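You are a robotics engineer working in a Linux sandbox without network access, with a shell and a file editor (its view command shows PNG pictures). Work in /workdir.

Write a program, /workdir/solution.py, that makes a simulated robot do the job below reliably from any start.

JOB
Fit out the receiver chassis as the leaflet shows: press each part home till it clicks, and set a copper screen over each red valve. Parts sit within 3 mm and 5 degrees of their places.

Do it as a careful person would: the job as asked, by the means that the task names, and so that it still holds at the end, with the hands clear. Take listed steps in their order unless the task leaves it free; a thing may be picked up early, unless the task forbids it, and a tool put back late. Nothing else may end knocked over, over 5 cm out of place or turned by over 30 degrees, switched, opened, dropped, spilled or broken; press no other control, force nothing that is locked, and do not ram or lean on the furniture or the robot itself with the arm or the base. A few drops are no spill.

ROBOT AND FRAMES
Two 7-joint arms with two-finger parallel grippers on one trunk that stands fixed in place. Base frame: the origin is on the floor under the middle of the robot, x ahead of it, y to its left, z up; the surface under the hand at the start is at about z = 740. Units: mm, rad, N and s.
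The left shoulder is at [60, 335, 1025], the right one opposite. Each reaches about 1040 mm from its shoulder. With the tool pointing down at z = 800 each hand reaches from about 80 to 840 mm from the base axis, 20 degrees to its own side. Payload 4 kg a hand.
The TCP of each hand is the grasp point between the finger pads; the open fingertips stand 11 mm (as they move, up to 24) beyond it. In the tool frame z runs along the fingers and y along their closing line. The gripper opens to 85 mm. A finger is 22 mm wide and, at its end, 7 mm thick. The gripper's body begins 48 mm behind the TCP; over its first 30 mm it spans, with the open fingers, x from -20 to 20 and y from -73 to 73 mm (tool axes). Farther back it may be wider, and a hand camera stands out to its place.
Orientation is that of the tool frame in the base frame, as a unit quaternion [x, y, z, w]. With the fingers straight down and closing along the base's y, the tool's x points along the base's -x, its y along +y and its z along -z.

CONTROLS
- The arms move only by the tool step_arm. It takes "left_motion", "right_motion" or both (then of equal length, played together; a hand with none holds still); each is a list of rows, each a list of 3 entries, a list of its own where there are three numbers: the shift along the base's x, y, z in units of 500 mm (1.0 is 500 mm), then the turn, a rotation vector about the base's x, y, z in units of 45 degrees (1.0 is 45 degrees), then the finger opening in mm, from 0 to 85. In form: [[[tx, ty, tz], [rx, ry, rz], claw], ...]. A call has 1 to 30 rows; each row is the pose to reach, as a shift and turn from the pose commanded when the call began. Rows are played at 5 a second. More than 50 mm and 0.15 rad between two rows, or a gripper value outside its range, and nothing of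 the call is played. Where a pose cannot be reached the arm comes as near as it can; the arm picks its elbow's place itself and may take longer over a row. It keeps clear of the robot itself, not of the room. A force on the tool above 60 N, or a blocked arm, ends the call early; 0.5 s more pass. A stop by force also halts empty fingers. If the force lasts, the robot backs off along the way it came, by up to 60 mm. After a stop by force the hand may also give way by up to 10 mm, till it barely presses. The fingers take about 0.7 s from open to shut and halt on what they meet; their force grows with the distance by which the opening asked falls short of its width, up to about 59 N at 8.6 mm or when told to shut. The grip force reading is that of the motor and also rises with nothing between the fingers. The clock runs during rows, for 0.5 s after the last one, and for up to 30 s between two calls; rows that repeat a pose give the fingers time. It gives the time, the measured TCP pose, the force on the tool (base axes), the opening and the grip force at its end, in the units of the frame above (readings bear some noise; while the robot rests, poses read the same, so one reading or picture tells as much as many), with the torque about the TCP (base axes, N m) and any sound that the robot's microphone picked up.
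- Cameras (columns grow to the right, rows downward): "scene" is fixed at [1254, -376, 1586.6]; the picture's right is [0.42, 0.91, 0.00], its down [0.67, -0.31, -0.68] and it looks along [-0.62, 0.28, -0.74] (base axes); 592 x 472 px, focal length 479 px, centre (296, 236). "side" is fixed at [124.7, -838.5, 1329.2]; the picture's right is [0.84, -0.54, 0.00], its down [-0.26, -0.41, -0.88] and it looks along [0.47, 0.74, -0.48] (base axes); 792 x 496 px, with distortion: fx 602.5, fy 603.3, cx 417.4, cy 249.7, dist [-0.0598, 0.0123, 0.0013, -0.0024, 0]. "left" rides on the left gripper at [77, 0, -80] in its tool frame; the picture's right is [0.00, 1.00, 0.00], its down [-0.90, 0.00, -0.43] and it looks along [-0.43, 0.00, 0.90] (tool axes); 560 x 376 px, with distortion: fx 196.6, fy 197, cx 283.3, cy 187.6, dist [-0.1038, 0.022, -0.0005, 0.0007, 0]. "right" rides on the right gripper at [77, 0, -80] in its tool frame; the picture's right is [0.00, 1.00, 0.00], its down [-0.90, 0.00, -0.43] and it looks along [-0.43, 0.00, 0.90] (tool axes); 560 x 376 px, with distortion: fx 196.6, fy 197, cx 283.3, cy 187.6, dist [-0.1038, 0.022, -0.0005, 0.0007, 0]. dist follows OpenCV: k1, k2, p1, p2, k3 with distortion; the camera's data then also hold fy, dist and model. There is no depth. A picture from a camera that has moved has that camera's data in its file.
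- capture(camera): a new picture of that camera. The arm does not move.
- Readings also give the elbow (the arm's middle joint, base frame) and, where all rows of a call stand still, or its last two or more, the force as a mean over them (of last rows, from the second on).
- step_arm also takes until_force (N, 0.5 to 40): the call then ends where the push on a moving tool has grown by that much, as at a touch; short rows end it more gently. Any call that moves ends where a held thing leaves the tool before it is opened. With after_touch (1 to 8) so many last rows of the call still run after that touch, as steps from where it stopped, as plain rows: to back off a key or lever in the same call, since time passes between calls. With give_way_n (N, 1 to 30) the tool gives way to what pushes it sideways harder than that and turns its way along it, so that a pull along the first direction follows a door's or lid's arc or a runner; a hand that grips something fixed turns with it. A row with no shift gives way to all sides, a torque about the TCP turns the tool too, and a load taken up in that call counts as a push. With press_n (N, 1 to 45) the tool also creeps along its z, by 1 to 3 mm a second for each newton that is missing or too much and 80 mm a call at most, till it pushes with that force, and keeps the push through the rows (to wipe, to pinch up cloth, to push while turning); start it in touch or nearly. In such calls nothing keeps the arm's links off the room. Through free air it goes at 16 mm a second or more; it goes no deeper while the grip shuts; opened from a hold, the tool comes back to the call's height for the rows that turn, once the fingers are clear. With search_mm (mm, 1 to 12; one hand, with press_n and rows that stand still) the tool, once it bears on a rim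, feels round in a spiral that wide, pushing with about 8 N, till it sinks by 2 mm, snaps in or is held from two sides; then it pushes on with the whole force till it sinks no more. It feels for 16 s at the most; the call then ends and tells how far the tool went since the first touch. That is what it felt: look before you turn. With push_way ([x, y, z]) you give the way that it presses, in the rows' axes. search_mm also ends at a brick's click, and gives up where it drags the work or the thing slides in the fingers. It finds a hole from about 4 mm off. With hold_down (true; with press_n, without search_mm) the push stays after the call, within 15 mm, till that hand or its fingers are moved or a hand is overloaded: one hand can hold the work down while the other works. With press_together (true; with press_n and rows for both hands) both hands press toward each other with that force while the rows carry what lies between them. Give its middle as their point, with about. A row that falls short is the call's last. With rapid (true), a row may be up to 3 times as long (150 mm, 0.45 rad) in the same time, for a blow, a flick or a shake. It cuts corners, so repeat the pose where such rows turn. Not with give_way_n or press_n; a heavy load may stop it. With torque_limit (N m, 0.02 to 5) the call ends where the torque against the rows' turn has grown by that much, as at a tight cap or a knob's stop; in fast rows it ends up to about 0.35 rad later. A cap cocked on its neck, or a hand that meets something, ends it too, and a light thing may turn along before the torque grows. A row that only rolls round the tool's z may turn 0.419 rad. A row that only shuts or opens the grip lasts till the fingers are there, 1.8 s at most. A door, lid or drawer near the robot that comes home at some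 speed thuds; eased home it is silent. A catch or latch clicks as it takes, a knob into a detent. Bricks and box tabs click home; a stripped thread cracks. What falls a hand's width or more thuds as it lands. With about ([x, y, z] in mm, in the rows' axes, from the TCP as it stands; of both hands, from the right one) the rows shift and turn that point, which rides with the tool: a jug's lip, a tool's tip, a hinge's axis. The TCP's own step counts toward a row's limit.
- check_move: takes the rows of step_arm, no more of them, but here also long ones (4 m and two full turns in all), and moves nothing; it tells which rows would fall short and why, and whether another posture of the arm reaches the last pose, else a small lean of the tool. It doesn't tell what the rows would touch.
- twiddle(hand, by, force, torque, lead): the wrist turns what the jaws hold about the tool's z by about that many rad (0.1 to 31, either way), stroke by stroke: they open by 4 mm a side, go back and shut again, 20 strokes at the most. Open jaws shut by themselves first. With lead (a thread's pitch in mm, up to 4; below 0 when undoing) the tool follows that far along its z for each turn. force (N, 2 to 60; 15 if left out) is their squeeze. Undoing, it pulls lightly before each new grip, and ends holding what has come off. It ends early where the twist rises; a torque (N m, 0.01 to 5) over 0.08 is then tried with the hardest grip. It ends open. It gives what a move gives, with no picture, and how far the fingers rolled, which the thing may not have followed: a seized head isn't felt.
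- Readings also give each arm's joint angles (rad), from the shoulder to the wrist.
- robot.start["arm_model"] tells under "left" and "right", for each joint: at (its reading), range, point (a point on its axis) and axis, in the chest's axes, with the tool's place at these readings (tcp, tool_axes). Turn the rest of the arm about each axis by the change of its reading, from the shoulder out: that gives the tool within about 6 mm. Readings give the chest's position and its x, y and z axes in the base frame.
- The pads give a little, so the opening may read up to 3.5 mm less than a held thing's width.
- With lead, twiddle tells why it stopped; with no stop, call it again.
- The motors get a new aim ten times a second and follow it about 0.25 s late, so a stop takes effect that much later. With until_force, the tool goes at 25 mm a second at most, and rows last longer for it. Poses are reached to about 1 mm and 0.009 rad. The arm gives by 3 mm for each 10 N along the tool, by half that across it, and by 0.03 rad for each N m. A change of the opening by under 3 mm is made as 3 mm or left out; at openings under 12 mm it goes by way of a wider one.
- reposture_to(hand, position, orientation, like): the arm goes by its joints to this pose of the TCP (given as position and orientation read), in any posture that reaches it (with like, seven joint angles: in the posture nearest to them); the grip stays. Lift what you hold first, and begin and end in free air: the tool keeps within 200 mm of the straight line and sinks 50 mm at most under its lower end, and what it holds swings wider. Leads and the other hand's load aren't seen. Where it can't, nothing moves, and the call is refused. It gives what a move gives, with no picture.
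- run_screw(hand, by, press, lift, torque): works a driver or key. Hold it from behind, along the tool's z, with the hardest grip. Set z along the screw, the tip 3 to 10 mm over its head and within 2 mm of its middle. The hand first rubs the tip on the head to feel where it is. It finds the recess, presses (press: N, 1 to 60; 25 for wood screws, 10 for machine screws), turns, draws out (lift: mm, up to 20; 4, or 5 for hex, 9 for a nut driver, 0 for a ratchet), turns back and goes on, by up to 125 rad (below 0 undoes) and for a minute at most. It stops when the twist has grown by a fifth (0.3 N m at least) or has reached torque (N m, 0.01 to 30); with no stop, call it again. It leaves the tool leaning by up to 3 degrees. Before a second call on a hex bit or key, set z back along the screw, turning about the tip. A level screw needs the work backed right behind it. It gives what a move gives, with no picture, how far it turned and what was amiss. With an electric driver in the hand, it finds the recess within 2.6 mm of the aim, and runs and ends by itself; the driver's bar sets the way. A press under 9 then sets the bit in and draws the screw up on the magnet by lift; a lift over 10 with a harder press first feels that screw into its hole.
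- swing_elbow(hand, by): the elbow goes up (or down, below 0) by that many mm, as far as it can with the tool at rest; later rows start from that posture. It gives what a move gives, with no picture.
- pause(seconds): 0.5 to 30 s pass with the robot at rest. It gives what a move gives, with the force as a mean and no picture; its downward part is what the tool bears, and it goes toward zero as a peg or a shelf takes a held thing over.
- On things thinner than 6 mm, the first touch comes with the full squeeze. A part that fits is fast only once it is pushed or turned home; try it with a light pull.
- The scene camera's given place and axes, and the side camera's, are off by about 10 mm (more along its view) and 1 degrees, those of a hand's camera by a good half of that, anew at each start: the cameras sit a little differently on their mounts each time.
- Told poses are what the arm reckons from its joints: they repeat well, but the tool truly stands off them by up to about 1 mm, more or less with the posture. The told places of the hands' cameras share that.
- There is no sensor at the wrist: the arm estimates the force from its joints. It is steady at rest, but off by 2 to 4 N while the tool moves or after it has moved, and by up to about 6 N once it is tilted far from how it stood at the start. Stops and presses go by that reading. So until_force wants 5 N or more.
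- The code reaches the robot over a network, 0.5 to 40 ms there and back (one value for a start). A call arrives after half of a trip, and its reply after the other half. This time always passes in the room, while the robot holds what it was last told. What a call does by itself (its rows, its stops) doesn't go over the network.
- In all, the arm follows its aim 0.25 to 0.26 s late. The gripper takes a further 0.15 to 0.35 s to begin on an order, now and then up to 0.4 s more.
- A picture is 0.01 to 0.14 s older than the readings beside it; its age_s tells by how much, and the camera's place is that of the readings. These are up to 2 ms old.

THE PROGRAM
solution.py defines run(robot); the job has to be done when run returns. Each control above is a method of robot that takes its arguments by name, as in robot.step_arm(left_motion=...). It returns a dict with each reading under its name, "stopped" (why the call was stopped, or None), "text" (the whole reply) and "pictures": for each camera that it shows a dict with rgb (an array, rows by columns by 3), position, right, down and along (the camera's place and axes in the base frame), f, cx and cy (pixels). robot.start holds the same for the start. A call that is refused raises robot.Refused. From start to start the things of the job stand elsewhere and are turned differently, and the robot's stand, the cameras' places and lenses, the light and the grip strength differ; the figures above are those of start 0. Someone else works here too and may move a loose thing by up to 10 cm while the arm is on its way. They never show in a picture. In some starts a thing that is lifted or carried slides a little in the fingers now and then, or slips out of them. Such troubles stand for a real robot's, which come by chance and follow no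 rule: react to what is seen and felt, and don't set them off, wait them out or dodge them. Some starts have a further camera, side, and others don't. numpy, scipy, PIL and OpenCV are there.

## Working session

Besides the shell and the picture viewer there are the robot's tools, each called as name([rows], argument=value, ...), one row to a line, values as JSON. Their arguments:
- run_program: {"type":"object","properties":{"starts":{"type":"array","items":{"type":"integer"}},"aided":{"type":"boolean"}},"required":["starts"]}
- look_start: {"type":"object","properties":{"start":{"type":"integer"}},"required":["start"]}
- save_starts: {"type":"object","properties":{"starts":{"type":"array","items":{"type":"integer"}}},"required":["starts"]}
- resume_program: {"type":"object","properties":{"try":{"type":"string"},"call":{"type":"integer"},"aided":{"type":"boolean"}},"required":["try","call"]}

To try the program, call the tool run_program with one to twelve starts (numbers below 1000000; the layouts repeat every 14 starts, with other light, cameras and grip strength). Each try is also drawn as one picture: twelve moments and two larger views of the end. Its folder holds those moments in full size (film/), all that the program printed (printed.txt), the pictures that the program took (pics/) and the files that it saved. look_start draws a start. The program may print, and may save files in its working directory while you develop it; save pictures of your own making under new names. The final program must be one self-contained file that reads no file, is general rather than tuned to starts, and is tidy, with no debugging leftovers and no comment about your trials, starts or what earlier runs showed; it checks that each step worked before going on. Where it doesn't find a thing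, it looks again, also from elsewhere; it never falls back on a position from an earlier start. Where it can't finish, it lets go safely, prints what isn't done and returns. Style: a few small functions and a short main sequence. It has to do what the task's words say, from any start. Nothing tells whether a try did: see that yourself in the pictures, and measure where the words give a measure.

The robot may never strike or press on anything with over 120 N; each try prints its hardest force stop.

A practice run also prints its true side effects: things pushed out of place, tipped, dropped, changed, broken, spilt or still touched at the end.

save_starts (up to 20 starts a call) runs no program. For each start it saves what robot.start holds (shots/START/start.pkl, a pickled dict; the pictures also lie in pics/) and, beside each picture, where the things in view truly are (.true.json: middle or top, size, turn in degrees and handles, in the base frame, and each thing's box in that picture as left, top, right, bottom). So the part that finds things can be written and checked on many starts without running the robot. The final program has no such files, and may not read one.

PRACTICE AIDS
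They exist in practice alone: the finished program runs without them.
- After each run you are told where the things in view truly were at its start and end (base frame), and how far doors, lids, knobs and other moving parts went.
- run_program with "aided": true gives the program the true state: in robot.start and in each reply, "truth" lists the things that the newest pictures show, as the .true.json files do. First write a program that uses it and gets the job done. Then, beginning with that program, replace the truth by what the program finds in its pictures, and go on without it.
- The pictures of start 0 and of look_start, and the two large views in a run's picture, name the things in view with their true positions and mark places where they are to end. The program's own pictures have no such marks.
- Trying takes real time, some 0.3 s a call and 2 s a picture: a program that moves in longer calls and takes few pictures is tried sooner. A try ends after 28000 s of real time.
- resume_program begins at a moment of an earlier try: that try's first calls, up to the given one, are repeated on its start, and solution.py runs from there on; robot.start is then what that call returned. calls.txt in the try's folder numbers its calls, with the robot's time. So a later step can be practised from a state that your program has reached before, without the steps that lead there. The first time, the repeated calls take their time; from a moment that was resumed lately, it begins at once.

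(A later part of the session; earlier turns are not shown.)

```bash
cd /workdir; cat src/a_geometry.py src/b_camera.py src/c_chassis.py
```

```text
import cv2
import numpy as np
from scipy.optimize import least_squares
from scipy.spatial.transform import Rotation

# ---------------------------------------------------------------- geometry

UP = np.array([0., 0., 1.])
TABLE = 740.


def norm(v):
    return np.linalg.norm(v, axis=-1)


def unit(v):
    return v / (norm(v)[..., None] + 1e-12)


def pose(p=(0, 0, 0), R=np.eye(3)):
    """Homogeneous matrices from positions and rotation matrices, one or many."""
    p, R = np.asarray(p, float), np.asarray(R, float)
    T = np.zeros(np.broadcast_shapes(p.shape[:-1], R.shape[:-2]) + (4, 4))
    T[..., :3, :3], T[..., :3, 3], T[..., 3, 3] = R, p, 1
    return T


def turn(vector):
    vector = np.asarray(vector, float)
    return Rotation.from_rotvec(vector.reshape(-1, 3)).as_matrix().reshape(vector.shape + (3,))


def turn_y(angle):
    return turn(np.multiply.outer(angle, [0, 1, 0]))


def turn_z(angle):
    return turn(np.multiply.outer(angle, UP))


def axes(z, x):
    """Rotation with the given z axis and its x axis as near to x as can be."""
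    z = unit(np.asarray(z, float))
    y = unit(np.cross(z, x))
    return np.stack([np.cross(y, z), y, np.broadcast_to(z, y.shape)], -1)


def inv(T):
    return np.linalg.inv(T)


def apply(T, points):
    return np.asarray(points) @ np.swapaxes(T[..., :3, :3], -1, -2) + T[..., None, :3, 3]


def point(T, p):
    return T[..., :3, :3] @ np.asarray(p, float) + T[..., :3, 3]


def raised(T, height):
    return pose(np.multiply.outer(height, UP)) @ T


def heading(v):
    return np.arctan2(v[..., 1], v[..., 0])


def level(angle):
    return np.stack([np.cos(angle), np.sin(angle), np.zeros_like(angle)], -1)


def angle_between(a, b):
    return np.arccos(np.clip((unit(a) * unit(b)).sum(-1), -1, 1))


def grid(*values):
    return np.stack(np.meshgrid(*values, indexing='ij'), -1).reshape(-1, len(values)).astype(float)


# -------------------------------------------------------------- kinematics

SIDE = {'left': 1, 'right': -1}
JOINT_SIGN = {'left': np.array([-1, 1, 1, 1, 1, 1, 1]), 'right': np.array([1, 1, -1, 1, -1, 1, -1])}
UPPER_ARM, FOREARM, HAND = 420.6, 314.4, 309.3
JOINT_LOW = np.array([-3.05, 0.1, -3.05, 0.1, -3.05, 0.15, -3.05])
JOINT_HIGH = np.array([3.05, 2.2, 3.05, 2.53, 3.05, 2.04, 3.05])
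HALF_TURN = np.diag([-1., -1., 1.])


def shoulder(hand):
    return np.array([60., 330. * SIDE[hand], 1025.])


def forward(hand, joints):
    """Tool poses for joint angles."""
    a = np.moveaxis(joints * JOINT_SIGN[hand], -1, 0)
    upper = turn_z(a[0]) @ turn_y(a[1])
    fore = upper @ turn_z(a[2]) @ turn_y(a[3])
    tool = fore @ turn_z(a[4]) @ turn_y(a[5]) @ turn_z(a[6]) @ HALF_TURN
    wrist = upper @ [0, 11.8 * SIDE[hand], UPPER_ARM] + fore @ [0, -12.7 * SIDE[hand], FOREARM]
    return pose(shoulder(hand) + wrist + tool[..., 2] * HAND, tool)


def inverse(hand, T, swivel):
    """Approximate joint angles for tool poses; swivel lowers the elbow outward."""
    reach = point(T, [0, 0, -HAND]) - shoulder(hand)
    bend = np.arccos(np.clip((norm(reach) ** 2 - UPPER_ARM ** 2 - FOREARM ** 2) / (2 * UPPER_ARM * FOREARM), -1, 1))
    rise = np.arctan2(FOREARM * np.sin(bend), UPPER_ARM + FOREARM * np.cos(bend))
    upper = axes(reach, -UP) @ turn_z(-swivel * SIDE[hand]) @ turn_y(-rise)
    wrist = np.swapaxes(upper @ turn_y(bend), -1, -2) @ T[..., :3, :3] @ HALF_TURN

    def euler(M):
        return [heading(M[..., 2]), np.arccos(np.clip(M[..., 2, 2], -1, 1)), np.arctan2(M[..., 2, 1], -M[..., 2, 0])]
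    return np.stack(np.broadcast_arrays(*euler(upper), bend, *euler(wrist)), -1) * JOINT_SIGN[hand]


def polish(hand, T, joints):
    """Exact joint angles next to approximate ones."""
    for _ in range(4):
        tried = forward(hand, joints + np.r_[np.zeros((1, 7)), np.eye(7) * 1e-4])
        miss = np.c_[(tried[:, :3, 3] - T[:3, 3]) / 300, Rotation.from_matrix(tried[:, :3, :3] @ T[:3, :3].T).as_rotvec()]
        joints = joints - np.linalg.pinv((miss[1:] - miss[0]).T * 1e4, 0.01) @ miss[0]
    return joints


def joint_room(joints):
    """Radians left to the nearest joint limit or singular posture."""
    return np.minimum(joints - JOINT_LOW, JOINT_HIGH - joints).min(-1)
from a_geometry import *
import copy
from scipy.ndimage import map_coordinates

# ------------------------------------------------------------------ pictures


class View:
    """One picture with the place of its camera."""

    def __init__(self, picture, correction=np.eye(4)):
        self.rgb = picture['rgb'].astype(np.float32)
        self.number = picture.get('number')  # dev
        frame = axes(picture['along'], picture['right'])
        self.told = pose(picture['position'], frame)
        self.pose = self.told @ correction
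        self.focal = np.array([picture['f'], picture.get('fy', picture['f'])])
        self.centre = np.array([picture['cx'], picture['cy']]) - 0.5
        self.dist = picture.get('dist', np.zeros(5))
        self.size = np.array(self.rgb.shape[1::-1])
        self.clear = np.ones(self.rgb.shape[:2], np.uint8)

    @property
    def eye(self):
        return self.pose[:3, 3]

    def project(self, points):
        local = (points - self.eye) @ self.pose[:3, :3]
        depth = np.maximum(local[..., 2], 0.2 * norm(local))
        x, y = local[..., 0] / depth, local[..., 1] / depth
        k1, k2, p1, p2, k3 = self.dist
        r2 = x * x + y * y
        gain = 1 + r2 * (k1 + r2 * (k2 + r2 * k3))
        return np.stack([x * gain + 2 * p1 * x * y + p2 * (r2 + 2 * x * x),
                         y * gain + 2 * p2 * x * y + p1 * (r2 + 2 * y * y)], -1) * self.focal + self.centre

    def lookup(self, image, pixels):
        """Nearest values of an image; 0 outside it and where the gripper is in the way."""
        at = np.rint(pixels).astype(int)
        u, v = np.clip(at[..., 0], 0, self.size[0] - 1), np.clip(at[..., 1], 0, self.size[1] - 1)
        return image[v, u] * ((u == at[..., 0]) & (v == at[..., 1]) & (self.clear[v, u] > 0))

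    def shows(self, points):
        return self.lookup(self.clear, self.project(points)) > 0

    def cover(self, image, points, value, rim=0):
        """Paints the outline of a convex body into an image."""
        hull = cv2.convexHull(np.clip(self.project(points), -4000, 4000).round().astype(np.int32))
        cv2.fillConvexPoly(image, hull, value)
        if rim:
            cv2.polylines(image, [hull], True, value, 2 * rim)

    def without(self, bodies):
        """A copy in which these convex bodies are masked."""
        view = copy.copy(self)
        view.clear = self.clear.copy()
        for corners in bodies:
            if self.shows(corners).any():
                self.cover(view.clear, corners, 0, rim=1)
        return view

    def rays(self):
        """Directions of view on a grid of every fourth pixel."""
        pixels = grid(np.arange(1.5, self.size[1], 4), np.arange(1.5, self.size[0], 4))[:, ::-1]
        flat = cv2.undistortPoints(((pixels - self.centre) / self.focal)[:, None], np.eye(3), np.array(self.dist, float))[:, 0]
        return (np.c_[flat, np.ones(len(flat))] @ self.pose[:3, :3].T).reshape(self.size[1] // 4, -1, 3)

    def across(self, points, tangents, outward):
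        """Pixels of edge points, and the unit normals of those edges in the picture."""
        pixels = self.project(points)
        normals = unit(self.project(points + 0.1 * tangents) - pixels)[:, ::-1] * [1, -1]
        side = ((self.project(points + 0.1 * outward) - pixels) * normals).sum(-1)
        return pixels, normals * np.where(side < 0, -1, 1)[:, None]


def scan(image, pixels, normals, steps):
    """Values of an image along a short line through each pixel."""
    at = pixels[:, None] + steps[:, None] * normals[:, None]
    return map_coordinates(image, [at[..., 1], at[..., 0]], order=1, mode='nearest')


def peaks(response, steps):
    """Place and height of each row's highest value; height 0 where that is no true peak."""
    rows, k = np.arange(len(response)), np.clip(response.argmax(1), 1, len(steps) - 2)
    before, top, after = response[rows, k - 1], response[rows, k], response[rows, k + 1]
    shift = np.clip(0.5 * (before - after) / np.minimum(before - 2 * top + after, -1e-6), -1, 1)
    return steps[k] + shift * (steps[1] - steps[0]), top * (top >= np.maximum(before, after))


def nudge(x):
    """Small motion from three shifts in mm and three turns in hundredths of a radian."""
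    return pose(x[:3], turn(np.asarray(x[3:6]) / 100))
from b_camera import *

# ------------------------------------------------------------------- chassis
# Its frame: origin on the top in the middle row, x from the knobs to the back, y to the left.

CHASSIS_TOP = 784.
CHASSIS_MIDDLE, CHASSIS_HALF = np.array([-5., 0., 0.]), np.array([100., 175.])
ROUND_SOCKETS = [(0, 150), (0, 90), (0, -30), (0, -150), (65, 30), (65, -150), (-67, 150)]
SQUARE_SOCKETS = [(0, 30), (0, -90)]


def socket_walls():
    """Points at the foot of the brown sockets' walls, their normals and the walls' heights."""
    circle = level(np.arange(24) * np.pi / 12 + 0.1)
    faces = level(np.repeat(np.arange(4), 6) * np.pi / 2)
    square = faces + np.cross(UP, faces) * np.tile(np.linspace(-0.7, 0.7, 6), 4)[:, None]
    walls = []
    for places, shape, normals, outer, inner, height in ((ROUND_SOCKETS, circle, circle, 17.9, 13.5, 9.),
                                                         (SQUARE_SOCKETS, square, faces, 19.5, 16.35, 6.3)):
        for x, y in places:
            for radius, side in ((outer, 1), (inner, -1)):
                walls.append(np.c_[[x, y, 0] + radius * shape, side * normals, np.full(24, height)])
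    walls = np.vstack(walls)
    return walls[:, :3], walls[:, 3:6], walls[:, 6]


WALL_FOOT, WALL_NORMAL, WALL_HEIGHT = socket_walls()


def on_table(x, y, yaw, z):
    return pose(np.stack(np.broadcast_arrays(x, y, z), -1), turn_z(yaw))


def spot_chassis(views):
    """Rough pose of the blue-grey rectangle with wood around it."""
    cell, xs, ys = 6., np.arange(-150, 1250, 6.), np.arange(-1100, 1100, 6.)
    cells = grid(xs, ys, [CHASSIS_TOP - 10]).reshape(len(xs), len(ys), 3)
    blue, wood = np.zeros((2,) + cells.shape[:2], np.float32)
    for view in views:
        red, green, b = np.moveaxis(np.log(cv2.blur(view.rgb, (3, 3)) + 8), -1, 0)
        pixels = view.project(cells)
        blue += view.lookup(((b - red > -0.05) & (green - red > 0.03) & (green > 3.9) & (green - b < 0.15)) * 1., pixels)
        wood += view.lookup(((b - red < -0.4) & (red > 4.4)) * 1., pixels)
    window = grid(np.arange(-40, 41) * cell, np.arange(-40, 41) * cell, [0]).reshape(81, 81, 3)
    best = (-np.inf,)
    for yaw in np.radians(np.arange(-90, 90, 3)):
        outside = (np.abs(window @ turn_z(yaw))[..., :2] - CHASSIS_HALF).max(-1)
        inner, border = (outside < 0) * 1., ((outside > 0) & (outside < 45)) * 1.
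        score = (np.maximum(cv2.filter2D(blue, -1, inner / inner.sum() - 0.5 * border / border.sum()), 0)
                 * cv2.filter2D(wood, -1, border / border.sum()))
        i, j = np.unravel_index(score.argmax(), score.shape)
        best = max(best, (score[i, j], xs[i], ys[j], yaw))
    return on_table(*best[1:], CHASSIS_TOP) @ pose(-CHASSIS_MIDDLE)


def paint_tone(view):
    """High on the chassis's paint, low on its brown sockets."""
    return cv2.GaussianBlur(view.rgb @ np.float32([-1, 0.5, 1]), (0, 0), 0.5)


def match_sockets(view, guesses):
    """The guess that puts the sockets on dark marks with paint beside them, and its score."""
    tone = np.clip(paint_tone(view), 15, 90)
    up = WALL_HEIGHT[::5, None] * UP
    dark = view.project(apply(guesses, WALL_FOOT[::5] - 2 * WALL_NORMAL[::5] + 0.7 * up))
    light = view.project(apply(guesses, WALL_FOOT[::5] + 6 * WALL_NORMAL[::5] + 0.3 * up))
    dark, light = view.lookup(tone, dark), view.lookup(tone, light)
    score = ((light - dark) * (light > 0) * (dark > 0)).mean(-1)
    return guesses[score.argmax()], score.max()


def around(T, reach, step, yaws):
    shifts = np.arange(-reach, reach + 0.1, step)
    x, y, yaw = grid(shifts, shifts, np.radians(yaws)).T
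    return T @ on_table(x, y, yaw, 0.)


def socket_edges(view, chassis, reach):
    """Socket edges found within reach pixels: chassis points, their pixels and the edges' normals."""
    facing = ((point(inv(chassis), view.eye) - WALL_FOOT) * WALL_NORMAL).sum(-1) > 0
    points = WALL_FOOT + np.where(facing, 0, WALL_HEIGHT)[:, None] * UP
    outward = WALL_NORMAL @ chassis[:3, :3].T
    pixels, normals = view.across(apply(chassis, points), np.cross(outward, UP), outward)
    steps = np.arange(-reach - 1, reach + 1.1, 0.5)
    tone = scan(paint_tone(view), pixels, normals, steps)
    offset, strength = peaks(tone[:, 2:] - tone[:, :-2], steps[1:-1])
    found = (strength > 5) & view.shows(apply(chassis, points))
    return points[found], (pixels + offset[:, None] * normals)[found], normals[found]


def edge_misses(view, T, edges):
    points, pixels, normals = edges
    return ((view.project(apply(T, points)) - pixels) * normals).sum(-1)


def solve(misses, count):
    return least_squares(misses, np.zeros(count), loss='soft_l1', f_scale=0.4, max_nfev=8).x


def fit_sockets(view, chassis):
    """Pose of the chassis as this one view has it, and the edges that agree with it."""
    for reach in (3, 2, 1.5):
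        edges = socket_edges(view, chassis, reach)
        chassis = chassis @ nudge(solve(lambda x: np.r_[edge_misses(view, chassis @ nudge(x), edges), x * 0.1], 6))
    good = np.abs(edge_misses(view, chassis, edges)) < 0.7
    return chassis, [e[good] for e in edges]


def calibrate(views, chassis):
    """Each hand camera's offset from its told place, and the chassis pose, from all views of the sockets."""
    hands, sightings = sorted({view.hand for view in views}), []
    for view in views:
        if view.shows(apply(chassis, WALL_FOOT)).mean() > 0.4:
            edges = fit_sockets(view, match_sockets(view, around(chassis, 22, 2, [-2, -1, 0, 1, 2]))[0])[1]
            if len(edges[0]) > 100:
                sightings.append((view, edges))

    def unpack(x):
        return dict(zip(hands, map(nudge, x[3:].reshape(-1, 6)))), chassis @ on_table(x[0], x[1], x[2] / 100, 0.)

    def misses(x):
        corrections, placed = unpack(x)
        for view in views:
            view.pose = view.told @ corrections[view.hand]
        return np.concatenate([edge_misses(view, placed, edges) for view, edges in sightings] + [x * 0.05])
    x = least_squares(misses, np.zeros(3 + 6 * len(hands)), loss='soft_l1').x
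    return *unpack(x), len(sightings) >= 2 * len(hands) and np.median(np.abs(misses(x))) < 0.8
```

```bash
cd /workdir; cat src/d_arm.py src/e_motion.py src/f_colours.py
```

```text
from c_chassis import *
from x_dev import note, keep

# ---------------------------------------------------------------------- arms

CUBE = grid([-1, 1], [-1, 1], [-1, 1])
WRIST_BALLS = np.array([[0, 0, -100, 37], [0, 0, -135, 40], [0, 0, -170, 40], [0, 0, -205, 40], [0, 0, -240, 42],
                        [0, 0, -275, 48], [0, 0, -310, 50], [84, 0, -97, 23], [52, 0, -118, 16], [-42, 0, -105, 20],
                        [57, -38, -157, 20], [57, 0, -157, 20], [57, 38, -157, 20]], float)


def fingertip(opening):
    """How far the fingertips stand beyond the TCP."""
    return np.sqrt(57.5 ** 2 - (opening / 2 - 5.5) ** 2) - 32.8


def gripper_links(opening):
    """The palm and the links of both fingers, each as rows of balls (x, y, z, radius) in the tool frame."""
    y, z = opening / 2, fingertip(opening)
    pad = np.r_[grid([-10.5, 0, 10.5], [y + 0.5, y + 6.5], [z - 0.5], [0.5]),
                grid([-7.5, 0, 7.5], [y + 3.5], z - np.array([5, 12, 20, 30]), [3.5])]
    knuckle, pin = grid([-13, 0, 13], [y + 7.5], [z - 44.5], [7]), grid([-6, 6], [y + 25.5], [z - 51], [8])
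    back = np.r_[grid([-5, 5], [y + 9], z - np.array([11, 21, 31]), [4]), grid([-5, 5], [y + 16], [z - 40], [8]), pin]
    outer = np.r_[pin, grid([0], [40 + 0.25 * opening], [-58], [13]), grid([0], [49 + 0.13 * opening], [-80], [14])]
    inner = np.r_[knuckle, grid([-11, 11], [y / 2 + 10], [z / 2 - 62], [9])]
    fingers = [link * [1, side, 1, 1] for link in (pad, back, outer, inner) for side in (1, -1)]
    return fingers + [grid([-6, 6], [-22, 0, 22], [-68], [21])]


def gripper_balls(opening):
    return np.vstack(gripper_links(opening) + [WRIST_BALLS])


class Arm:
    """One arm with its latest readings, its commanded pose and its camera."""

    def __init__(self, robot, hand):
        self.robot, self.hand = robot, hand
        self.correction, self.mounts, self.wood = np.eye(4), [], None
        self.read(robot.start)
        self.aim, self.claw = self.pose, min(float(self.width), 85.)
        self.mount = inv(self.pose) @ View(robot.start['pictures'][hand]).told

    def read(self, reply):
        def value(name):
            return np.array(reply[f'{self.hand}_{name}'], float)
        self.pose = pose(value('position'), Rotation.from_quat(value('orientation')).as_matrix())
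        self.joints, self.force, self.width = value('joint angles'), value('wrist_force'), value('grip_width')
        self.stopped, self.heard = reply['stopped'], str(reply.get('heard'))

    def move(self, goal=None, claw=None, step=45., rest=0, **options):
        """A straight move; False if it was stopped."""
        goal = self.aim if goal is None else goal
        self.claw = self.claw if claw is None else float(claw)
        shift = goal[:3, 3] - self.aim[:3, 3]
        twist = Rotation.from_matrix(goal[:3, :3] @ self.aim[:3, :3].T).as_rotvec()
        count = int(max(min(norm(shift) / step, 29 - rest), norm(shift) / 48, norm(twist) / 0.14)) + 1
        shares = np.minimum(np.arange(1, count + rest + 1) / count, 1)
        rows = [[list(s * shift / 500), list(s * twist * 4 / np.pi), self.claw] for s in shares]
        self.read(self.robot.step_arm(**{self.hand + '_motion': rows}, **options))
        self.aim = self.pose if self.stopped or 'press_n' in options else goal
        return not self.stopped

    def swing(self, joints, goal=None):
        """A move along the straight line in joint space; False if it was stopped or refused."""
        start = self.joints
        count = int((np.abs(joints - start) * [1, 1, 1, 1, 0.7, 0.7, 0.2]).max() / 1.1) + 1
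        for k in range(1, count + 1):
            like = start + (joints - start) * k / count
            T = goal if k == count and goal is not None else forward(self.hand, like)
            try:
                self.read(self.robot.reposture_to(hand=self.hand, position=list(T[:3, 3]), like=list(like),
                                                  orientation=list(Rotation.from_matrix(T[:3, :3]).as_quat())))
            except self.robot.Refused:
                return False
            self.aim = self.pose if self.stopped else T
            if self.stopped:
                return False
        return True

    def look(self):
        """A picture of the hand's camera."""
        view = View(self.robot.capture(camera=self.hand)['pictures'][self.hand], self.correction)
        self.mounts.append(inv(self.pose) @ view.told)
        self.mount = np.median(self.mounts, 0)
        view.hand, view.opening, view.tool = self.hand, float(self.width), view.told @ inv(self.mount)
        return mask_gripper(view)


def mask_gripper(view):
    view.clear[:] = 1
    for link in gripper_links(view.opening):
        corners = (link[:, None, :3] + link[:, None, 3:] * CUBE * 0.75).reshape(-1, 3)
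        view.cover(view.clear, apply(view.tool, corners), 0, rim=2)
    return view
from d_arm import *

# ------------------------------------------------------ obstacles and travel
# An obstacle is an upright prism: x, y, yaw, half length, half width, corner radius, top, slope of the top.

SWIVELS = np.array([-0.3, 0.1, 0.5, 0.9, 1.3])
LONGEST_REACH = 726.


def prism(T, x, y, top, half=(0, 0), radius=0., slope=0.):
    """An obstacle given in the level frame T."""
    at = point(T, [x, y, top])
    return [at[0], at[1], heading(T[:3, 0]), *half, radius, at[2], slope]


def distances(points, prisms):
    """Signed distance from each point to each prism."""
    x, y, yaw, half_x, half_y, radius, top, slope = np.asarray(prisms, np.float32).T
    px, py, pz = np.moveaxis(np.asarray(points, np.float32)[..., None, :], -1, 0)
    u, v = (px - x) * np.cos(yaw) + (py - y) * np.sin(yaw), (py - y) * np.cos(yaw) - (px - x) * np.sin(yaw)
    a, b = np.abs(u) - half_x, np.abs(v) - half_y
    beside = np.sqrt(np.maximum(a, 0) ** 2 + np.maximum(b, 0) ** 2) + np.minimum(np.maximum(a, b), 0) - radius
    above = (pz - top - slope * np.clip(u, -half_x, half_x)) / np.sqrt(1 + slope ** 2)
    return np.sqrt(np.maximum(beside, 0) ** 2 + np.maximum(above, 0) ** 2) + np.minimum(np.maximum(beside, above), 0)


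def clearance(T, balls, prisms, enough=40.):
    """Least gap between the balls, carried by each of the poses T, and the prisms."""
    centres = apply(T.reshape(-1, 4, 4), balls[:, :3])
    gaps = np.full(len(centres), enough)
    for obstacle in np.asarray(prisms):
        extent = np.hypot(obstacle[3], obstacle[4]) + obstacle[5] + enough + balls[:, 3]
        near = ((centres[..., 2] < obstacle[6] + abs(obstacle[7]) * obstacle[3] + enough + balls[:, 3])
                & (np.abs(centres[..., 0] - obstacle[0]) < extent) & (np.abs(centres[..., 1] - obstacle[1]) < extent))
        rows, columns = np.nonzero(near)
        np.minimum.at(gaps, rows, distances(centres[rows, columns], [obstacle])[:, 0] - balls[columns, 3])
    return gaps.reshape(T.shape[:-2])


def postures(hand, T, lift=0.):
    """Joint angles for each pose and swivel that serve up to lift mm higher, and their cost (inf: none)."""
    T = T[..., None, :, :]
    low, high = inverse(hand, T, SWIVELS), inverse(hand, raised(T, lift), SWIVELS)
    reach = np.maximum(*[norm(point(P, [0, 0, -HAND]) - shoulder(hand)) for P in (T, raised(T, lift))])
    room = np.minimum(joint_room(low), joint_room(high))
    cost = (np.maximum(0.45 - room, 0) * 6 + np.maximum(reach - 705, 0) * 0.05 + np.abs(SWIVELS - 0.5) * 0.4)
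    return high, np.where((room > 0.17) & (reach < LONGEST_REACH) & (np.abs(high - low).max(-1) < 0.9), cost, np.inf)


def route_is_free(hand, route, balls, prisms):
    path = np.vstack([np.linspace(a, b, 30) for a, b in zip(route, route[1:])])
    gaps = clearance(forward(hand, path), balls, prisms)
    return joint_room(path[1:]).min() > min(0, joint_room(path[0])) and gaps.min() > min(14, gaps[0] - 2, gaps[-1] - 2)


def travel(arm, goal, joints, balls, prisms):
    """Takes the hand to a pose in free air by the lowest route that is clear; False if it did not get there."""
    start, end = arm.joints, polish(arm.hand, goal, joints)
    routes = [[start, end]]
    for lift in (0.08, 0.16, 0.28, 0.45):
        for fold in (0., 0.5):
            up = np.array([0, -lift - fold / 2, 0, fold, 0, 0, 0])
            routes += [[start, (start + end) / 2 + up, end], [start, start + up, end + up, end]]
    for route in routes:
        if route_is_free(arm.hand, route, balls, prisms):
            return all(arm.swing(via) for via in route[1:-1]) and arm.swing(end, goal)
    return False


def go_look(arm, spot, distance, prisms, yaw=None):
    """A picture of a spot from as steeply above as the arm can get; None if it cannot get near."""
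    outward = heading(spot - shoulder(arm.hand))
    roll, lean, side = grid(np.radians([-50, -25, 0, 25, 50]) if yaw is None else [yaw], np.radians(np.arange(0, 50, 8)),
                            np.radians([0, -60, 60])).T
    along = level(outward + side) * np.sin(lean)[:, None] - UP * np.cos(lean)[:, None]
    cameras = pose(spot - distance * along, axes(along, level(outward + roll - np.pi / 2)))
    tools = cameras @ inv(arm.mount)
    balls = gripper_balls(arm.claw)
    joints, cost = postures(arm.hand, tools)
    cost = cost + 0.5 * np.abs(joints - arm.joints).max(-1) + 4 * lean[:, None]
    cost[clearance(tools, balls, prisms) < 15] = np.inf
    for k, s in zip(*np.unravel_index(np.argsort(cost, None)[:3], cost.shape)):
        if cost[k, s] < np.inf and travel(arm, tools[k], joints[k, s], balls, prisms):
            return arm.look()
    return None


def rest_pose(hand):
    return pose([300, 480 * SIDE[hand], 1040], axes([0.35, 0.2 * SIDE[hand], -1], [1, 0, 0]))


def park(arm, prisms):
    goal = rest_pose(arm.hand)
    if norm(arm.pose[:3, 3] - goal[:3, 3]) < 20:
        return True
    tools = goal @ pose(R=turn_z(np.radians([0, 60, -60, 110, -110])))
    joints, cost = postures(arm.hand, tools)
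    k, s = np.unravel_index((cost + np.abs(joints - arm.joints).max(-1)).argmin(), cost.shape)
    return travel(arm, tools[k], joints[k, s], gripper_balls(arm.claw), prisms)
from e_motion import *

# ------------------------------------------------------------------- colours
# Features: log red/green, log blue/green and log brightness, each relative to the table's wood.
# A row holds a colour's three means, three spreads and three correlations.

COLOURS = {
    'wood':   [0.00, 0.00, -0.05, 0.04, 0.06, 0.25, 0.0, 0.0, 0.0],
    'tray':   [-0.10, 0.00, 0.10, 0.04, 0.06, 0.25, 0.0, 0.0, 0.0],
    'paint':  [-0.50, 0.45, -0.30, 0.08, 0.08, 0.30, 0.0, 0.0, 0.0],
    'black':  [-0.20, 0.35, -1.10, 0.10, 0.12, 0.30, 0.0, 0.0, 0.0],
    'brown':  [0.20, 0.30, -0.90, 0.12, 0.12, 0.30, 0.0, 0.0, 0.0],
    'red':    [0.95, 0.40, -0.50, 0.20, 0.12, 0.30, 0.0, 0.0, 0.0],
    'green':  [-0.95, -0.20, -0.50, 0.20, 0.15, 0.30, 0.0, 0.0, 0.0],
    'blue':   [-0.70, 1.00, -0.40, 0.15, 0.20, 0.30, 0.0, 0.0, 0.0],
    'yellow': [-0.05, -1.10, -0.05, 0.06, 0.30, 0.30, 0.0, 0.0, 0.0],
    'gold':   [0.05, -0.90, -0.20, 0.08, 0.30, 0.35, 0.0, 0.0, 0.0],
    'copper': [0.50, -0.35, -0.45, 0.20, 0.25, 0.40, 0.0, 0.0, 0.0],
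    'orange': [0.50, -0.90, -0.10, 0.15, 0.30, 0.30, 0.0, 0.0, 0.0],
    'white':  [-0.22, 0.36, 0.35, 0.06, 0.08, 0.25, 0.0, 0.0, 0.0],
    'glass':  [-0.18, 0.32, -0.15, 0.08, 0.10, 0.25, 0.0, 0.0, 0.0],
}
import os, json
if os.path.exists('/workdir/colours.json'): COLOURS = json.load(open('/workdir/colours.json'))
COLOUR_INDEX = {name: k for k, name in enumerate(list(COLOURS) + ['any'])}


def features(rgb):
    logs = np.log(rgb + 6)
    return np.stack([logs[..., 0] - logs[..., 1], logs[..., 2] - logs[..., 1], np.log(rgb.mean(-1) + 6)], -1)


def wood_tone(views, chassis):
    """The features of the bare table in one camera's pictures."""
    spots = apply(chassis, grid(np.arange(-200, 300, 15), np.arange(-640, 641, 15), [TABLE - CHASSIS_TOP]))
    tones = np.vstack([features(view.rgb[tuple(view.project(spots[view.shows(spots)]).round().astype(int).T[::-1])])
                       for view in views])
    tones = tones[tones[:, 0] - tones[:, 1] > 0.3]
    return np.median(tones[tones[:, 0] > np.median(tones[:, 0])], 0)


def classify(view, wood):
    """Gives the view, for each colour, the chance (0 to 255) that a pixel has it."""
    tones = features(cv2.GaussianBlur(view.rgb, (0, 0), 0.6)).reshape(-1, 3) - wood.astype(np.float32)
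    odds = np.full((len(COLOUR_INDEX), len(tones)), 0.3, np.float32)
    for k, (*mean, a, b, c, ab, ac, bc) in enumerate(COLOURS.values()):
        root = np.linalg.cholesky(np.outer([a, b, c], [a, b, c]) * [[1, ab, ac], [ab, 1, bc], [ac, bc, 1]])
        off = (tones - np.float32(mean)) @ np.float32(inv(root).T)
        odds[k] = 1 / np.linalg.det(root) / (1 + np.einsum('ij,ij->i', off, off) / 9) ** 6
    rivalry = np.float32([1 if name in ('wood', 'tray', 'paint', 'any') else 0.15 for name in COLOUR_INDEX])
    chances = odds / (rivalry @ odds + (1 - rivalry[:, None]) * odds)
    view.wood = wood  # dev
    view.chances = (255 * chances).astype(np.uint8).reshape((-1,) + view.clear.shape)
    return view
```

```bash
cd /workdir; cat src/g_parts.py src/h_scene.py
```

```text
from f_colours import *

# --------------------------------------------------------------------- parts
# A part's frame: origin in the middle of its lower end, z along it toward its top.

RANDOM = np.random.default_rng(0)


class Kind:
    """Shape and colours of a kind of part; a row of the profile is height, radius and the colour up to there."""

    def __init__(self, name, profile, square=False):
        self.name, self.square = name, square
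        rows, colours = [(0., 0.)], []
        for height, radius, colour in profile:
            count = int(np.hypot(height - rows[-1][0], radius - rows[-1][1]) / 5) + 1
            rows += list(np.linspace(rows[-1], (height, radius), count + 1)[1:])
            colours += [COLOUR_INDEX[colour]] * count
        self.heights, self.radii = np.array(rows).T
        self.length, self.radius = self.heights.max(), self.radii.max()
        self.middle = UP * self.length / 2
        circle = level(np.arange(24) * np.pi / 12)
        stretch = np.where(square & (self.radii[:, None] > 7), np.abs(circle).max(-1), 1)
        self.corners = (self.radii[:, None] / stretch)[..., None] * circle + self.heights[:, None, None] * UP
        a, b = self.corners, np.roll(self.corners, -1, 1)
        self.centres = (a[:-1] + a[1:] + b[:-1] + b[1:]).reshape(-1, 3) / 4
        self.areas = np.cross(b[:-1] - a[1:], b[1:] - a[:-1]).reshape(-1, 3) / 2
        self.colours = np.repeat(colours, 24)
        faces = np.arange(len(self.colours)).reshape(-1, 24)
        self.edge_faces = np.r_[np.c_[faces[:-1].ravel(), faces[1:].ravel()], np.c_[faces.ravel(), np.roll(faces, 1, 1).ravel()]]
        self.edge_ends = np.stack([np.r_[a[1:-1], a[:-1]].reshape(-1, 3), np.r_[b[1:-1], a[1:]].reshape(-1, 3)], 1)
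        wide = self.heights[self.radii > 0.93 * self.radius]
        self.grip_zone = np.arange(wide.min(), wide.max() + 3)
        chance = norm(self.areas) * (self.colours != COLOUR_INDEX['any'])
        self.sample = np.searchsorted(np.cumsum(chance), (np.arange(160) + RANDOM.random(160)) / 160 * chance.sum())
        self.main = np.bincount(self.colours[self.sample]).argmax()

    def lowest(self, T):
        """Height of the lowest point of parts in the poses T."""
        spread = np.abs(T[..., 2, :2]).sum(-1) if self.square else norm(T[..., 2, :2])
        return T[..., 2, 3] + (T[..., 2, 2, None] * self.heights - spread[..., None] * self.radii).min(-1)

    def holds(self, points, margin=0.):
        """Which points, given in the part's frame, lie inside it."""
        radial = np.abs(points[..., :2]).max(-1) if self.square else norm(points[..., :2])
        steps = np.maximum.accumulate(self.heights)
        return radial < np.interp(np.clip(points[..., 2], margin, None), steps, self.radii, 0, 0) - margin


def valve(name, length, colour):
    return Kind(name, [(0, 13, 'black'), (22.5, 13, 'black'), (32, 15.5, colour), (length - 17, 15.5, colour),
                       (length - 6, 11.6, colour), (length - 1.5, 5.5, colour), (length, 0, colour)])


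def coil(name, colour):
    return Kind(name, [(0, 13, 'black'), (16, 13, 'black'), (16, 15, colour), (68, 15, colour), (68, 0, 'any')])


def knob(name, radius, colour):
    return Kind(name, [(0, radius, colour), (15, radius, colour), (20, 0.8 * radius, colour), (22.5, 0.53 * radius, colour),
                       (22.5, 0, 'brass')])


RED, GOLD, CLEAR = valve('red valve', 84, 'red'), valve('gold valve', 78, 'gold'), valve('clear valve', 92, 'glass')
BLUE, GREEN = coil('blue coil', 'blue'), coil('green coil', 'green')
LARGE_KNOB, SMALL_KNOB = knob('large knob', 21, 'brown'), knob('small knob', 14, 'black')
CAPACITOR = Kind('capacitor', [(0, 15, 'yellow'), (61.5, 15, 'yellow'), (61.5, 0, 'yellow')])
CAN = Kind('square can', [(0, 16, 'any'), (66, 16, 'any'), (66, 5.5, 'white'), (66.5, 3, 'black'), (66.5, 0, 'brass')], square=True)
SCREEN = Kind('copper screen', [(0, 21, 'copper'), (74, 21, 'copper'), (74, 0, 'copper')])
LAMP = Kind('lamp', [(0, 5, 'brass'), (14, 5, 'brass'), (15, 6.5, 'orange'), (19, 7.6, 'orange'), (25, 7.6, 'orange'),
                     (30, 5.2, 'orange'), (32, 0, 'orange')])
FUSE = Kind('fuse', [(0, 3, 'white'), (14, 3, 'white'), (14, 9, 'white'), (30, 9, 'white'), (30, 0, 'white')])
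KINDS = [RED, GREEN, BLUE, CAPACITOR, GOLD, SCREEN, CAN, CLEAR, LARGE_KNOB, SMALL_KNOB, LAMP, FUSE]


def agreement(kind, poses, views):
    """For each pose, the picture area that has the part's colours there, and all the area that can be seen."""
    k = kind.sample
    centres = apply(poses, kind.centres[k])
    normals = unit(kind.areas[k]) @ np.swapaxes(poses[..., :3, :3], -1, -2)
    matching = seen = 1e-9
    for view in views:
        rays = view.eye - centres
        at = np.clip(view.project(centres).round().astype(int), 0, view.size - 1)
        inside = ((at > 0) & (at < view.size - 1)).all(-1) & (view.clear[at[..., 1], at[..., 0]] > 0)
        area = np.maximum((normals * rays).sum(-1), 0) / norm(rays) ** 3 * inside
        matching = matching + (area * view.chances[kind.colours[k], at[..., 1], at[..., 0]]).sum(-1) / 255
        seen = seen + area.sum(-1)
    return matching, seen


def evolve(score, poses, shift, swivel, rounds=7):
    """Improves poses by random steps that shrink; score may also mend the poses that it is given."""
    for k in range(rounds + 1):
        scores = score(poses)
        best = poses[np.argsort(-scores)[:10 if k < rounds / 2 else 4]]
        poses = best[np.arange(200) % len(best)]
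        steps = RANDOM.normal(size=(2, 200, 3)) * 0.68 ** k * (np.arange(200) >= len(best))[:, None]
        poses = pose(poses[:, :3, 3] + steps[0] * shift, turn(steps[1] * swivel) @ poses[:, :3, :3])
    return best[0]


def search(kind, views, spot, floor, standing):
    """Best pose of a part that lies or stands near a spot, with its lowest point between the two heights floor."""
    count, reach = (150, kind.radius / 2) if standing else (600, kind.length / 6)
    poses = pose(spot + RANDOM.normal(size=(count, 3)) * reach,
                 turn_z(RANDOM.uniform(-np.pi, np.pi, count)) @ turn_y(RANDOM.normal(0 if standing else np.pi / 2, 0.13, count)))

    def score(poses):
        lowest = kind.lowest(poses @ pose(-kind.middle))
        poses[:, 2, 3] += np.clip(lowest, *floor) - lowest
        matching, seen = agreement(kind, poses @ pose(-kind.middle), views)
        return matching - 0.25 * seen
    return evolve(score, poses, 4., np.array([0.06, 0.06, 0.2])) @ pose(-kind.middle)


def outline(kind, T, view):
    """The part's edges in a view: points, their pixels, the normals there, and the colours inside and outside."""
    eye = point(inv(T), view.eye)
    front = (((eye - kind.centres) * kind.areas).sum(-1) > 0)[kind.edge_faces]
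    faces = np.where(front[:, :1], kind.edge_faces, kind.edge_faces[:, ::-1])
    colours, rim = kind.colours[faces], front[:, 0] != front[:, 1]
    ends, points = kind.edge_ends, kind.edge_ends.mean(1)
    keep = np.nonzero((rim | front[:, 0] & (colours[:, 0] != colours[:, 1])) & view.shows(apply(T, points)))[0]
    rays = points[keep, None] + unit(eye - points[keep])[:, None] * np.array([3, 6, 12, 24])[:, None]
    keep = keep[~kind.holds(rays, 0.3).any(1)]
    outward = np.where(rim[:, None], unit(kind.areas[faces]).sum(1), np.diff(kind.centres[faces], axis=1)[:, 0])[keep]
    pixels, normals = view.across(apply(T, points[keep]), unit(ends[keep, 1] - ends[keep, 0]) @ T[:3, :3].T,
                                  unit(outward) @ T[:3, :3].T)
    return points[keep], pixels, normals, colours[keep, 0], np.where(rim, COLOUR_INDEX['any'], colours[:, 1])[keep]


def part_edges(kind, T, view, reach):
    """Edges found within reach millimetres of where the pose puts them, and how many were looked for."""
    points, pixels, normals, inner, outer = outline(kind, T, view)
    span = max(1.5, reach * view.focal[0] / norm(view.eye - point(T, kind.middle)))
    steps = np.arange(-span - 3, span + 3.1, 0.5)
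    at = pixels[:, None] + steps[:, None] * normals[:, None]
    rgb = cv2.remap(view.rgb, np.float32(at), None, cv2.INTER_LINEAR) if len(at) else np.zeros(at.shape[:2] + (3,))
    at = np.clip(at.round().astype(int), 0, view.size - 1)
    chance = sum(sign * (colour != COLOUR_INDEX['any'])[:, None] * view.chances[colour[:, None], at[..., 1], at[..., 0]]
                 for sign, colour in ((1, inner), (-1, outer))) / 255
    drop = np.clip(chance[:, :-12] + chance[:, 2:-10] - chance[:, 10:-2] - chance[:, 12:], 0, 1.4) / 1.4
    light = rgb / (rgb.mean((1, 2), keepdims=True) + 15)
    offset, strength = peaks(norm(light[:, 7:-5] - light[:, 5:-7]) * (0.15 + drop), steps[6:-6])
    found = (strength > 0.02) & (view.clear[at[..., 1], at[..., 0]][:, 3:-3].min(1) > 0)
    return (points[found], (pixels + offset[:, None] * normals)[found], normals[found]), np.minimum(strength[found] / 0.15, 1)


def refine(kind, T, views, prior, reaches=(4, 2.5, 1.5)):
    """Fits the part's outline to the edges in the views; prior(T) gives further misses to keep small."""
    for reach in reaches:
        sightings = [(view, *part_edges(kind, T, view, reach)) for view in views]

        def moved(x):
            return T @ pose(kind.middle) @ nudge(x) @ pose(-kind.middle)

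        def misses(x):
            return np.concatenate([edge_misses(view, moved(x), edges) * weights for view, edges, weights in sightings]
                                  + [prior(moved(x)), x * 0.1])
        T = moved(solve(misses, 6))
    return T


def quality(kind, T, views):
    """0 to 1: how well the colours and the edges in the views bear out the pose."""
    matching, seen = agreement(kind, T, views)
    found = sought = 0
    for view in views:
        edges, weights = part_edges(kind, T, view, 1.5)
        scale = norm(view.eye - point(T, kind.middle)) / view.focal[0]
        found += (weights * (np.abs(edge_misses(view, T, edges)) < max(1., 0.8 / scale))).sum()
        sought += np.where(np.minimum(*outline(kind, T, view)[3:]) == COLOUR_INDEX['any'], 0.3, 1).sum()
    return np.sqrt(matching / seen * min(found / max(sought, 25), 1))


def print_offset(T, views):
    """How much more print a capacitor shows on its upper half than on its lower one; its bold line is near the top."""
    heights, angles = np.arange(12., 51.), np.arange(48) * np.pi / 24
    normals = level(angles) @ T[:3, :3].T
    points = apply(T, heights[:, None] * UP)[:, None] + CAPACITOR.radius * normals
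    offset = 0.
    for view in views:
        rays = view.eye - points
        shown = view.shows(points).all(0) & ((unit(rays) * normals).sum(-1).min(0) > 0.35)
        light = view.lookup(view.rgb[..., 0], view.project(points[:, shown])) + 5
        ink = np.clip(0.85 - light / np.percentile(light, 70, 0), 0, 0.3) if shown.any() else light
        offset += (ink[-12:].sum() - ink[:12].sum()) * 100 / norm(rays).mean()
    return offset
from g_parts import *

# --------------------------------------------------------------------- scene

TRAY_TOP = 748.
TRAY_HALF = np.array([150., 110.])
TRAY_RINGS = {1: [(100, 75, 19), (100, 0, 19), (5, 75, 19), (-90, 75, 19), (5, -75, 19)],
              -1: [(100, 0, 19), (100, -75, 19), (-89, 75, 12), (-89, -74, 10)]}
LEAFLET_HALF, LEAFLET_DEPTH, LEAFLET_SLOPE = 210., 152., 1.7
CHASSIS_BLOCKS = [((-5, 0), (100, 175), 0.), ((62, 122), (17, 38), 55.), ((62, 122), (26, 24), 50.)]
GOOD_FIT, POOR_FIT = 0.65, 0.48


class Place:
    """Where a part belongs: x and y on the chassis, the height of its seat, and its socket's height and width."""

    def __init__(self, kind, x, y, rim, width, seat=0.):
        self.kind, self.at, self.rim, self.width, self.seat = kind, (x, y), rim, width, seat


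STEPS = [  # as the leaflet numbers them, from 2 to 10
    [Place(LARGE_KNOB, -67, 78, 16, 12, 3), Place(SMALL_KNOB, -67, 10, 16, 12, 3), Place(SMALL_KNOB, -67, -46.5, 16, 12, 3)],
    [Place(FUSE, -67, -150, 14, 18), Place(LAMP, -67, -100, 10, 21)],
    [Place(CAPACITOR, 65, -30, 8, 37), Place(CAPACITOR, 65, -90, 8, 37)],
    [Place(CAN, 0, 30, 6.3, 50), Place(CAN, 0, -90, 6.3, 50)],
    [Place(BLUE, -67, 150, 9, 36), Place(GREEN, 0, 150, 9, 36)],
    [Place(RED, 0, 90, 9, 36), Place(RED, 0, -30, 9, 36)],
    [Place(SCREEN, 0, 90, 9, 36), Place(SCREEN, 0, -30, 9, 36)],
    [Place(GOLD, 0, -150, 9, 36)],
    [Place(CLEAR, 65, 30, 9, 36), Place(CLEAR, 65, -150, 9, 36)]]
PLACES = sum(STEPS, [])
UPRIGHT_ONLY = (CAN, LARGE_KNOB, SMALL_KNOB)


class Part:
    """A part and where it was last seen."""

    def __init__(self, kind, T):
        self.kind, self.pose, self.place = kind, T, None
        self.fit, self.failures, self.detours = 0., 0, 0

    @property
    def middle(self):
        return point(self.pose, self.kind.middle)

    @property
    def corners(self):
        return apply(self.pose, self.kind.corners[:, ::3].reshape(-1, 3))

    def prism(self):
        axis, radius = self.pose[:3, 2], self.kind.radius
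        upright = abs(axis[2]) > 0.97
        frame = on_table(*self.middle[:2], heading(self.pose[:3, 0] if upright and self.kind.square else axis), 0.)
        rounding = 0. if self.kind.square else radius * axis[2] ** 2
        half = np.array([self.kind.length / 2 * norm(axis[:2]) + radius * abs(axis[2]), radius])
        return prism(frame, 0, 0, self.corners[:, 2].max(), half - rounding, rounding)


def end_over_end(kind):
    return pose(2 * kind.middle, turn_y(np.pi))


def share(views, colours, points):
    """The chance that the points have one of the colours, as a mean over the views that show them."""
    total, count = 0., 1e-6
    for view in views:
        pixels, weight = view.project(points), 1e5 / norm(points - view.eye) ** 2
        total = total + weight * sum(view.lookup(view.chances[COLOUR_INDEX[colour]], pixels) / 255 for colour in colours)
        count = count + weight * view.lookup(view.clear, pixels)
    return total / (count + 0.1)


def fit_board(views, guesses, colour, edge, outward):
    """The level pose that has the colour on the inner side of a board's edge, and wood on the outer side."""
    def score(poses):
        inner, outer = (apply(poses, np.vstack([edge + side * d * outward for d in (3, 9)])) for side in (-1, 1))
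        return (share(views, [colour], inner) * share(views, ['wood'], outer)).mean(-1)
    best = evolve(score, guesses, np.array([5., 5., 0.]), 0.03 * UP, rounds=4)
    return best if score(best) > 0.1 else None


class Scene:
    """All that is known of the table."""

    def __init__(self, chassis):
        self.chassis, self.parts, self.trays, self.leaflet, self.table = chassis, [], {}, None, None
        self.busy_hand = None

    def uncharted(self):
        """Obstacles to keep clear of while it is not known what stands where."""
        return self.fixtures() + [prism(np.eye(4), 0, 0, TRAY_TOP + 95, (3000, 3000))]

    def chart(self, views):
        """Finds the table's outline, the trays and the leaflet."""
        cells = apply(self.chassis, grid(np.arange(-400, 500, 8), np.arange(-800, 800, 8), [TABLE - CHASSIS_TOP]))
        wood = (share(views, ['wood', 'tray'], cells) > 0.6).reshape(-1, 200).astype(np.uint8)
        labels = cv2.connectedComponents(cv2.morphologyEx(wood, cv2.MORPH_OPEN, np.ones((5, 5))))[1].ravel()
        self.table = cv2.convexHull(np.float32(cells[(labels > 0) & (np.bincount(labels)[labels] > 300), :2]))
        along = np.linspace(-0.9, 0.9, 7)
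        rim = np.r_[grid([-1, 1], along, [0]), grid(along, [-1, 1], [0])]
        for side in (1, -1):
            guess = self.chassis @ pose([0, 340 * side, TRAY_TOP - CHASSIS_TOP])
            near = sorted(views, key=lambda view: norm(view.eye - guess[:3, 3]))[:4]
            tray = fit_board(near, around(guess, 72, 9, np.arange(-16, 17, 4)), 'tray', rim * [*TRAY_HALF, 0], np.trunc(rim))
            if tray is not None:
                self.trays[side] = tray
        rise = unit(np.array([1, 0, LEAFLET_SLOPE]))
        rim = np.r_[grid([0], np.linspace(-0.95, 0.95, 15)), grid([20, 50, 80, 110], [-1, 1])]
        edge = rim[:, :1] * rise + rim[:, 1:] * [0, LEAFLET_HALF, 0]
        guess = self.chassis @ pose([220, 0, TABLE - CHASSIS_TOP])
        near = sorted(views, key=lambda view: norm(view.eye - guess[:3, 3]))[:8]
        self.leaflet = fit_board(near, around(guess, 63, 9, np.arange(-16, 17, 4)), 'white', edge,
                                 np.where(rim[:, :1] > 0, rim[:, 1:] * [0, 1, 0], [-1, 0, 0]))

    def inland(self, points):
        """How far points lie within the table's outline."""
        corners = self.table[:, 0]
        sides = unit(np.roll(corners, -1, 0) - corners)
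        return ((points[..., None, :2] - corners) * (sides[:, ::-1] * [-1, 1])).sum(-1).min(-1)

    def tray_edge(self, points):
        """How far points lie within a tray's outline."""
        depths = [(TRAY_HALF - np.abs(apply(inv(tray), points)[..., :2])).min(-1) for tray in self.trays.values()]
        return np.max(depths + [np.full(points.shape[:-1], -99.)], 0)

    def support(self, points):
        """Height of the table, tray or chassis under points."""
        local = apply(inv(self.chassis), points) - CHASSIS_MIDDLE
        return np.where((np.abs(local[..., :2]) < CHASSIS_HALF).all(-1), CHASSIS_TOP, np.where(self.tray_edge(points) > 0, TRAY_TOP, TABLE))

    def floor(self, spot):
        """Lowest and highest level on which a thing can rest near a spot."""
        levels = self.support(spot + CUBE * 25)
        if self.support(spot[None]) == CHASSIS_TOP:
            return CHASSIS_TOP, CHASSIS_TOP + 9
        return levels.min(), levels[levels < CHASSIS_TOP].max(initial=TABLE) + 1

    def fixtures(self):
        prisms = [prism(np.eye(4), 0, 0, TABLE, (3000, 3000)), prism(np.eye(4), 0, 0, 1100, (90, 400))]
        prisms += [prism(self.chassis, *middle, top, half) for middle, half, top in CHASSIS_BLOCKS]
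        prisms += [prism(self.chassis, *place.at, place.rim, radius=place.width / 2) for place in PLACES]
        for side, tray in self.trays.items():
            prisms += [prism(tray, 0, 0, 0, TRAY_HALF + 1)] + [prism(tray, x, y, 8, radius=r) for x, y, r in TRAY_RINGS[side]]
        if self.leaflet is None:
            return prisms + [prism(self.chassis, 290, 0, 150, (150, 280), slope=1.2)]
        half = LEAFLET_DEPTH / 2
        return prisms + [prism(self.leaflet, half - 4, 0, half * LEAFLET_SLOPE, (half, LEAFLET_HALF + 5), slope=LEAFLET_SLOPE)]

    def obstacles(self, skip=None, hand=None):
        idle = [prism(np.eye(4), 220, -440 * SIDE[hand], 1500, radius=150)] if hand else []
        return self.fixtures() + idle + [part.prism() for part in self.parts if part is not skip]

    def loose(self):
        return [part for part in self.parts if part.place is None]

    def missing(self):
        """The kinds of the parts that have not been found, once for each."""
        needed, known = [place.kind for place in PLACES], [part.kind for part in self.parts]
        return [kind for kind in KINDS for _ in range(needed.count(kind) - known.count(kind))]

    def seat(self, place):
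        return self.chassis @ pose([*place.at, place.seat])

    def bodies(self, skip=None):
        """Corners of the convex things that rise from the table, the chassis first."""
        bodies = [apply(self.chassis, CUBE * [*half, top / 2 + 22] + [*middle, top / 2 - 22]) for middle, half, top in CHASSIS_BLOCKS]
        if self.leaflet is not None:
            board = grid(np.linspace(0, LEAFLET_DEPTH, 6), np.linspace(-1, 1, 9) * LEAFLET_HALF)
            bodies.append(apply(self.leaflet, board @ [[1, 0, LEAFLET_SLOPE], [0, 1, 0]]))
        return bodies + [part.corners for part in self.parts if part is not skip]

    def unknown(self, view):
        """The view without the floor and without all that is known."""
        labels = [apply(tray, CUBE * [9, 47, 0] - [139, 0, 0]) for tray in self.trays.values()]
        plate = [] if self.leaflet is None else [apply(self.leaflet, grid(np.linspace(5, 230, 5), np.linspace(-215, 215, 9), [3]))]
        view = view.without(self.bodies() + labels + plate)
        rays = view.rays()
        hits = view.eye + rays * (TABLE - view.eye[2]) / np.minimum(rays[..., 2:], -0.01)
        view.clear &= cv2.resize(np.uint8(self.inland(hits) > 0), view.size)
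        return view

    def sight(self, view, spot, skip=None):
        """The view without the things that stand before a spot."""
        def before(corners):
            return corners[:, 2].max() > spot[2] + 5 and (corners.mean(0) - spot)[:2] @ (view.eye - spot)[:2] > 0
        return view.without(filter(before, self.bodies(skip)))

    def best_views(self, views, spot, skip=None):
        """The four views that show the surroundings of a spot best."""
        def worth(view):
            return view.shows(spot + CUBE * 12).mean() ** 2 / norm(view.eye - spot)
        views = [self.sight(view, spot, skip) for view in sorted(views, key=worth)[-6:]]
        return [view for view in sorted(views, key=worth)[-4:] if worth(view) > 0]

    def settle(self, kind, T, views, keep_ends=False):
        """Refines the pose of a part that rests on something."""
        low, high = self.floor(point(T, kind.middle))
        upright = abs(T[2, 2]) > 0.7

        def prior(T):
            lean = T[:2, 2] if upright else T[2:3, 2]
            return np.r_[3 * max(low - kind.lowest(T), kind.lowest(T) - high, 0), lean * (150 if kind.square else 25)]
        T = refine(kind, T, views, prior)
        flipped = print_offset(T, views) < 0 if kind is CAPACITOR and abs(T[2, 2]) < 0.7 else kind is SCREEN and T[2, 2] < 0
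        return T @ end_over_end(kind) if flipped and not keep_ends else T

    def find(self, kind, views, near=None):
        """A part of this kind that is not known yet, anywhere or within 150 mm of a spot; None if none is seen."""
        unknown = [self.unknown(view) for view in views]
        low, high = (self.table.min((0, 1)), self.table.max((0, 1))) if near is None else (near[:2] - 150, near[:2] + 150)
        xs, ys = np.arange(low[0], high[0], 5.), np.arange(low[1], high[1], 5.)
        cells = grid(xs, ys, [0]).reshape(len(xs), len(ys), 3)
        cells[..., 2] = self.support(cells)
        valid, seeds = self.inland(cells) > -5, []
        for standing, height in ((False, kind.radius), (True, kind.length * (1 if kind.square else 0.7))):
            chance = share(unknown, [list(COLOURS)[kind.main]], cells + UP * height) * valid
            chance = cv2.GaussianBlur(chance, (0, 0), kind.radius / 12)
            chance -= 0.8 * cv2.GaussianBlur(chance, (0, 0), kind.radius / 2.5)
            tops = (chance == cv2.dilate(chance, np.ones((9, 9)))) & (chance > 0.05)
            seeds += [(value, standing, cell + UP * height) for value, cell in zip(chance[tops], cells[tops])]
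        best, best_fit = None, POOR_FIT
        for _, standing, spot in sorted(seeds, key=lambda seed: -seed[0])[:8]:
            if best_fit > GOOD_FIT and norm(spot - best.middle) > kind.length:
                continue
            T = search(kind, self.best_views(unknown, spot), spot, self.floor(spot), standing)
            plain = self.best_views(views, point(T, kind.middle))
            T = self.settle(kind, T, plain)
            fit = min(quality(kind, T, plain), quality(kind, T, self.best_views(unknown, spot)) + 0.1)
            fit *= 0.85 if not standing and kind in UPRIGHT_ONLY else 1
            if fit > best_fit:
                best, best_fit = Part(kind, T), fit
                best.fit = fit
        return best

    def take_stock(self, views, near=None):
        """Updates the loose parts that the views show, forgets those that are gone and looks for the missing ones."""
        for part in self.loose():
            plain = self.best_views(views, part.middle, part)
            if sum(view.shows(part.corners).mean() for view in plain if norm(view.eye - part.middle) < 330) > 1.2:
                T = self.settle(part.kind, part.pose, plain)
                part.pose, part.fit = T, quality(part.kind, T, plain)
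                if part.fit < GOOD_FIT:
                    self.parts.remove(part)
        for kind in self.missing():
            self.parts += filter(None, [self.find(kind, views, near)])
```

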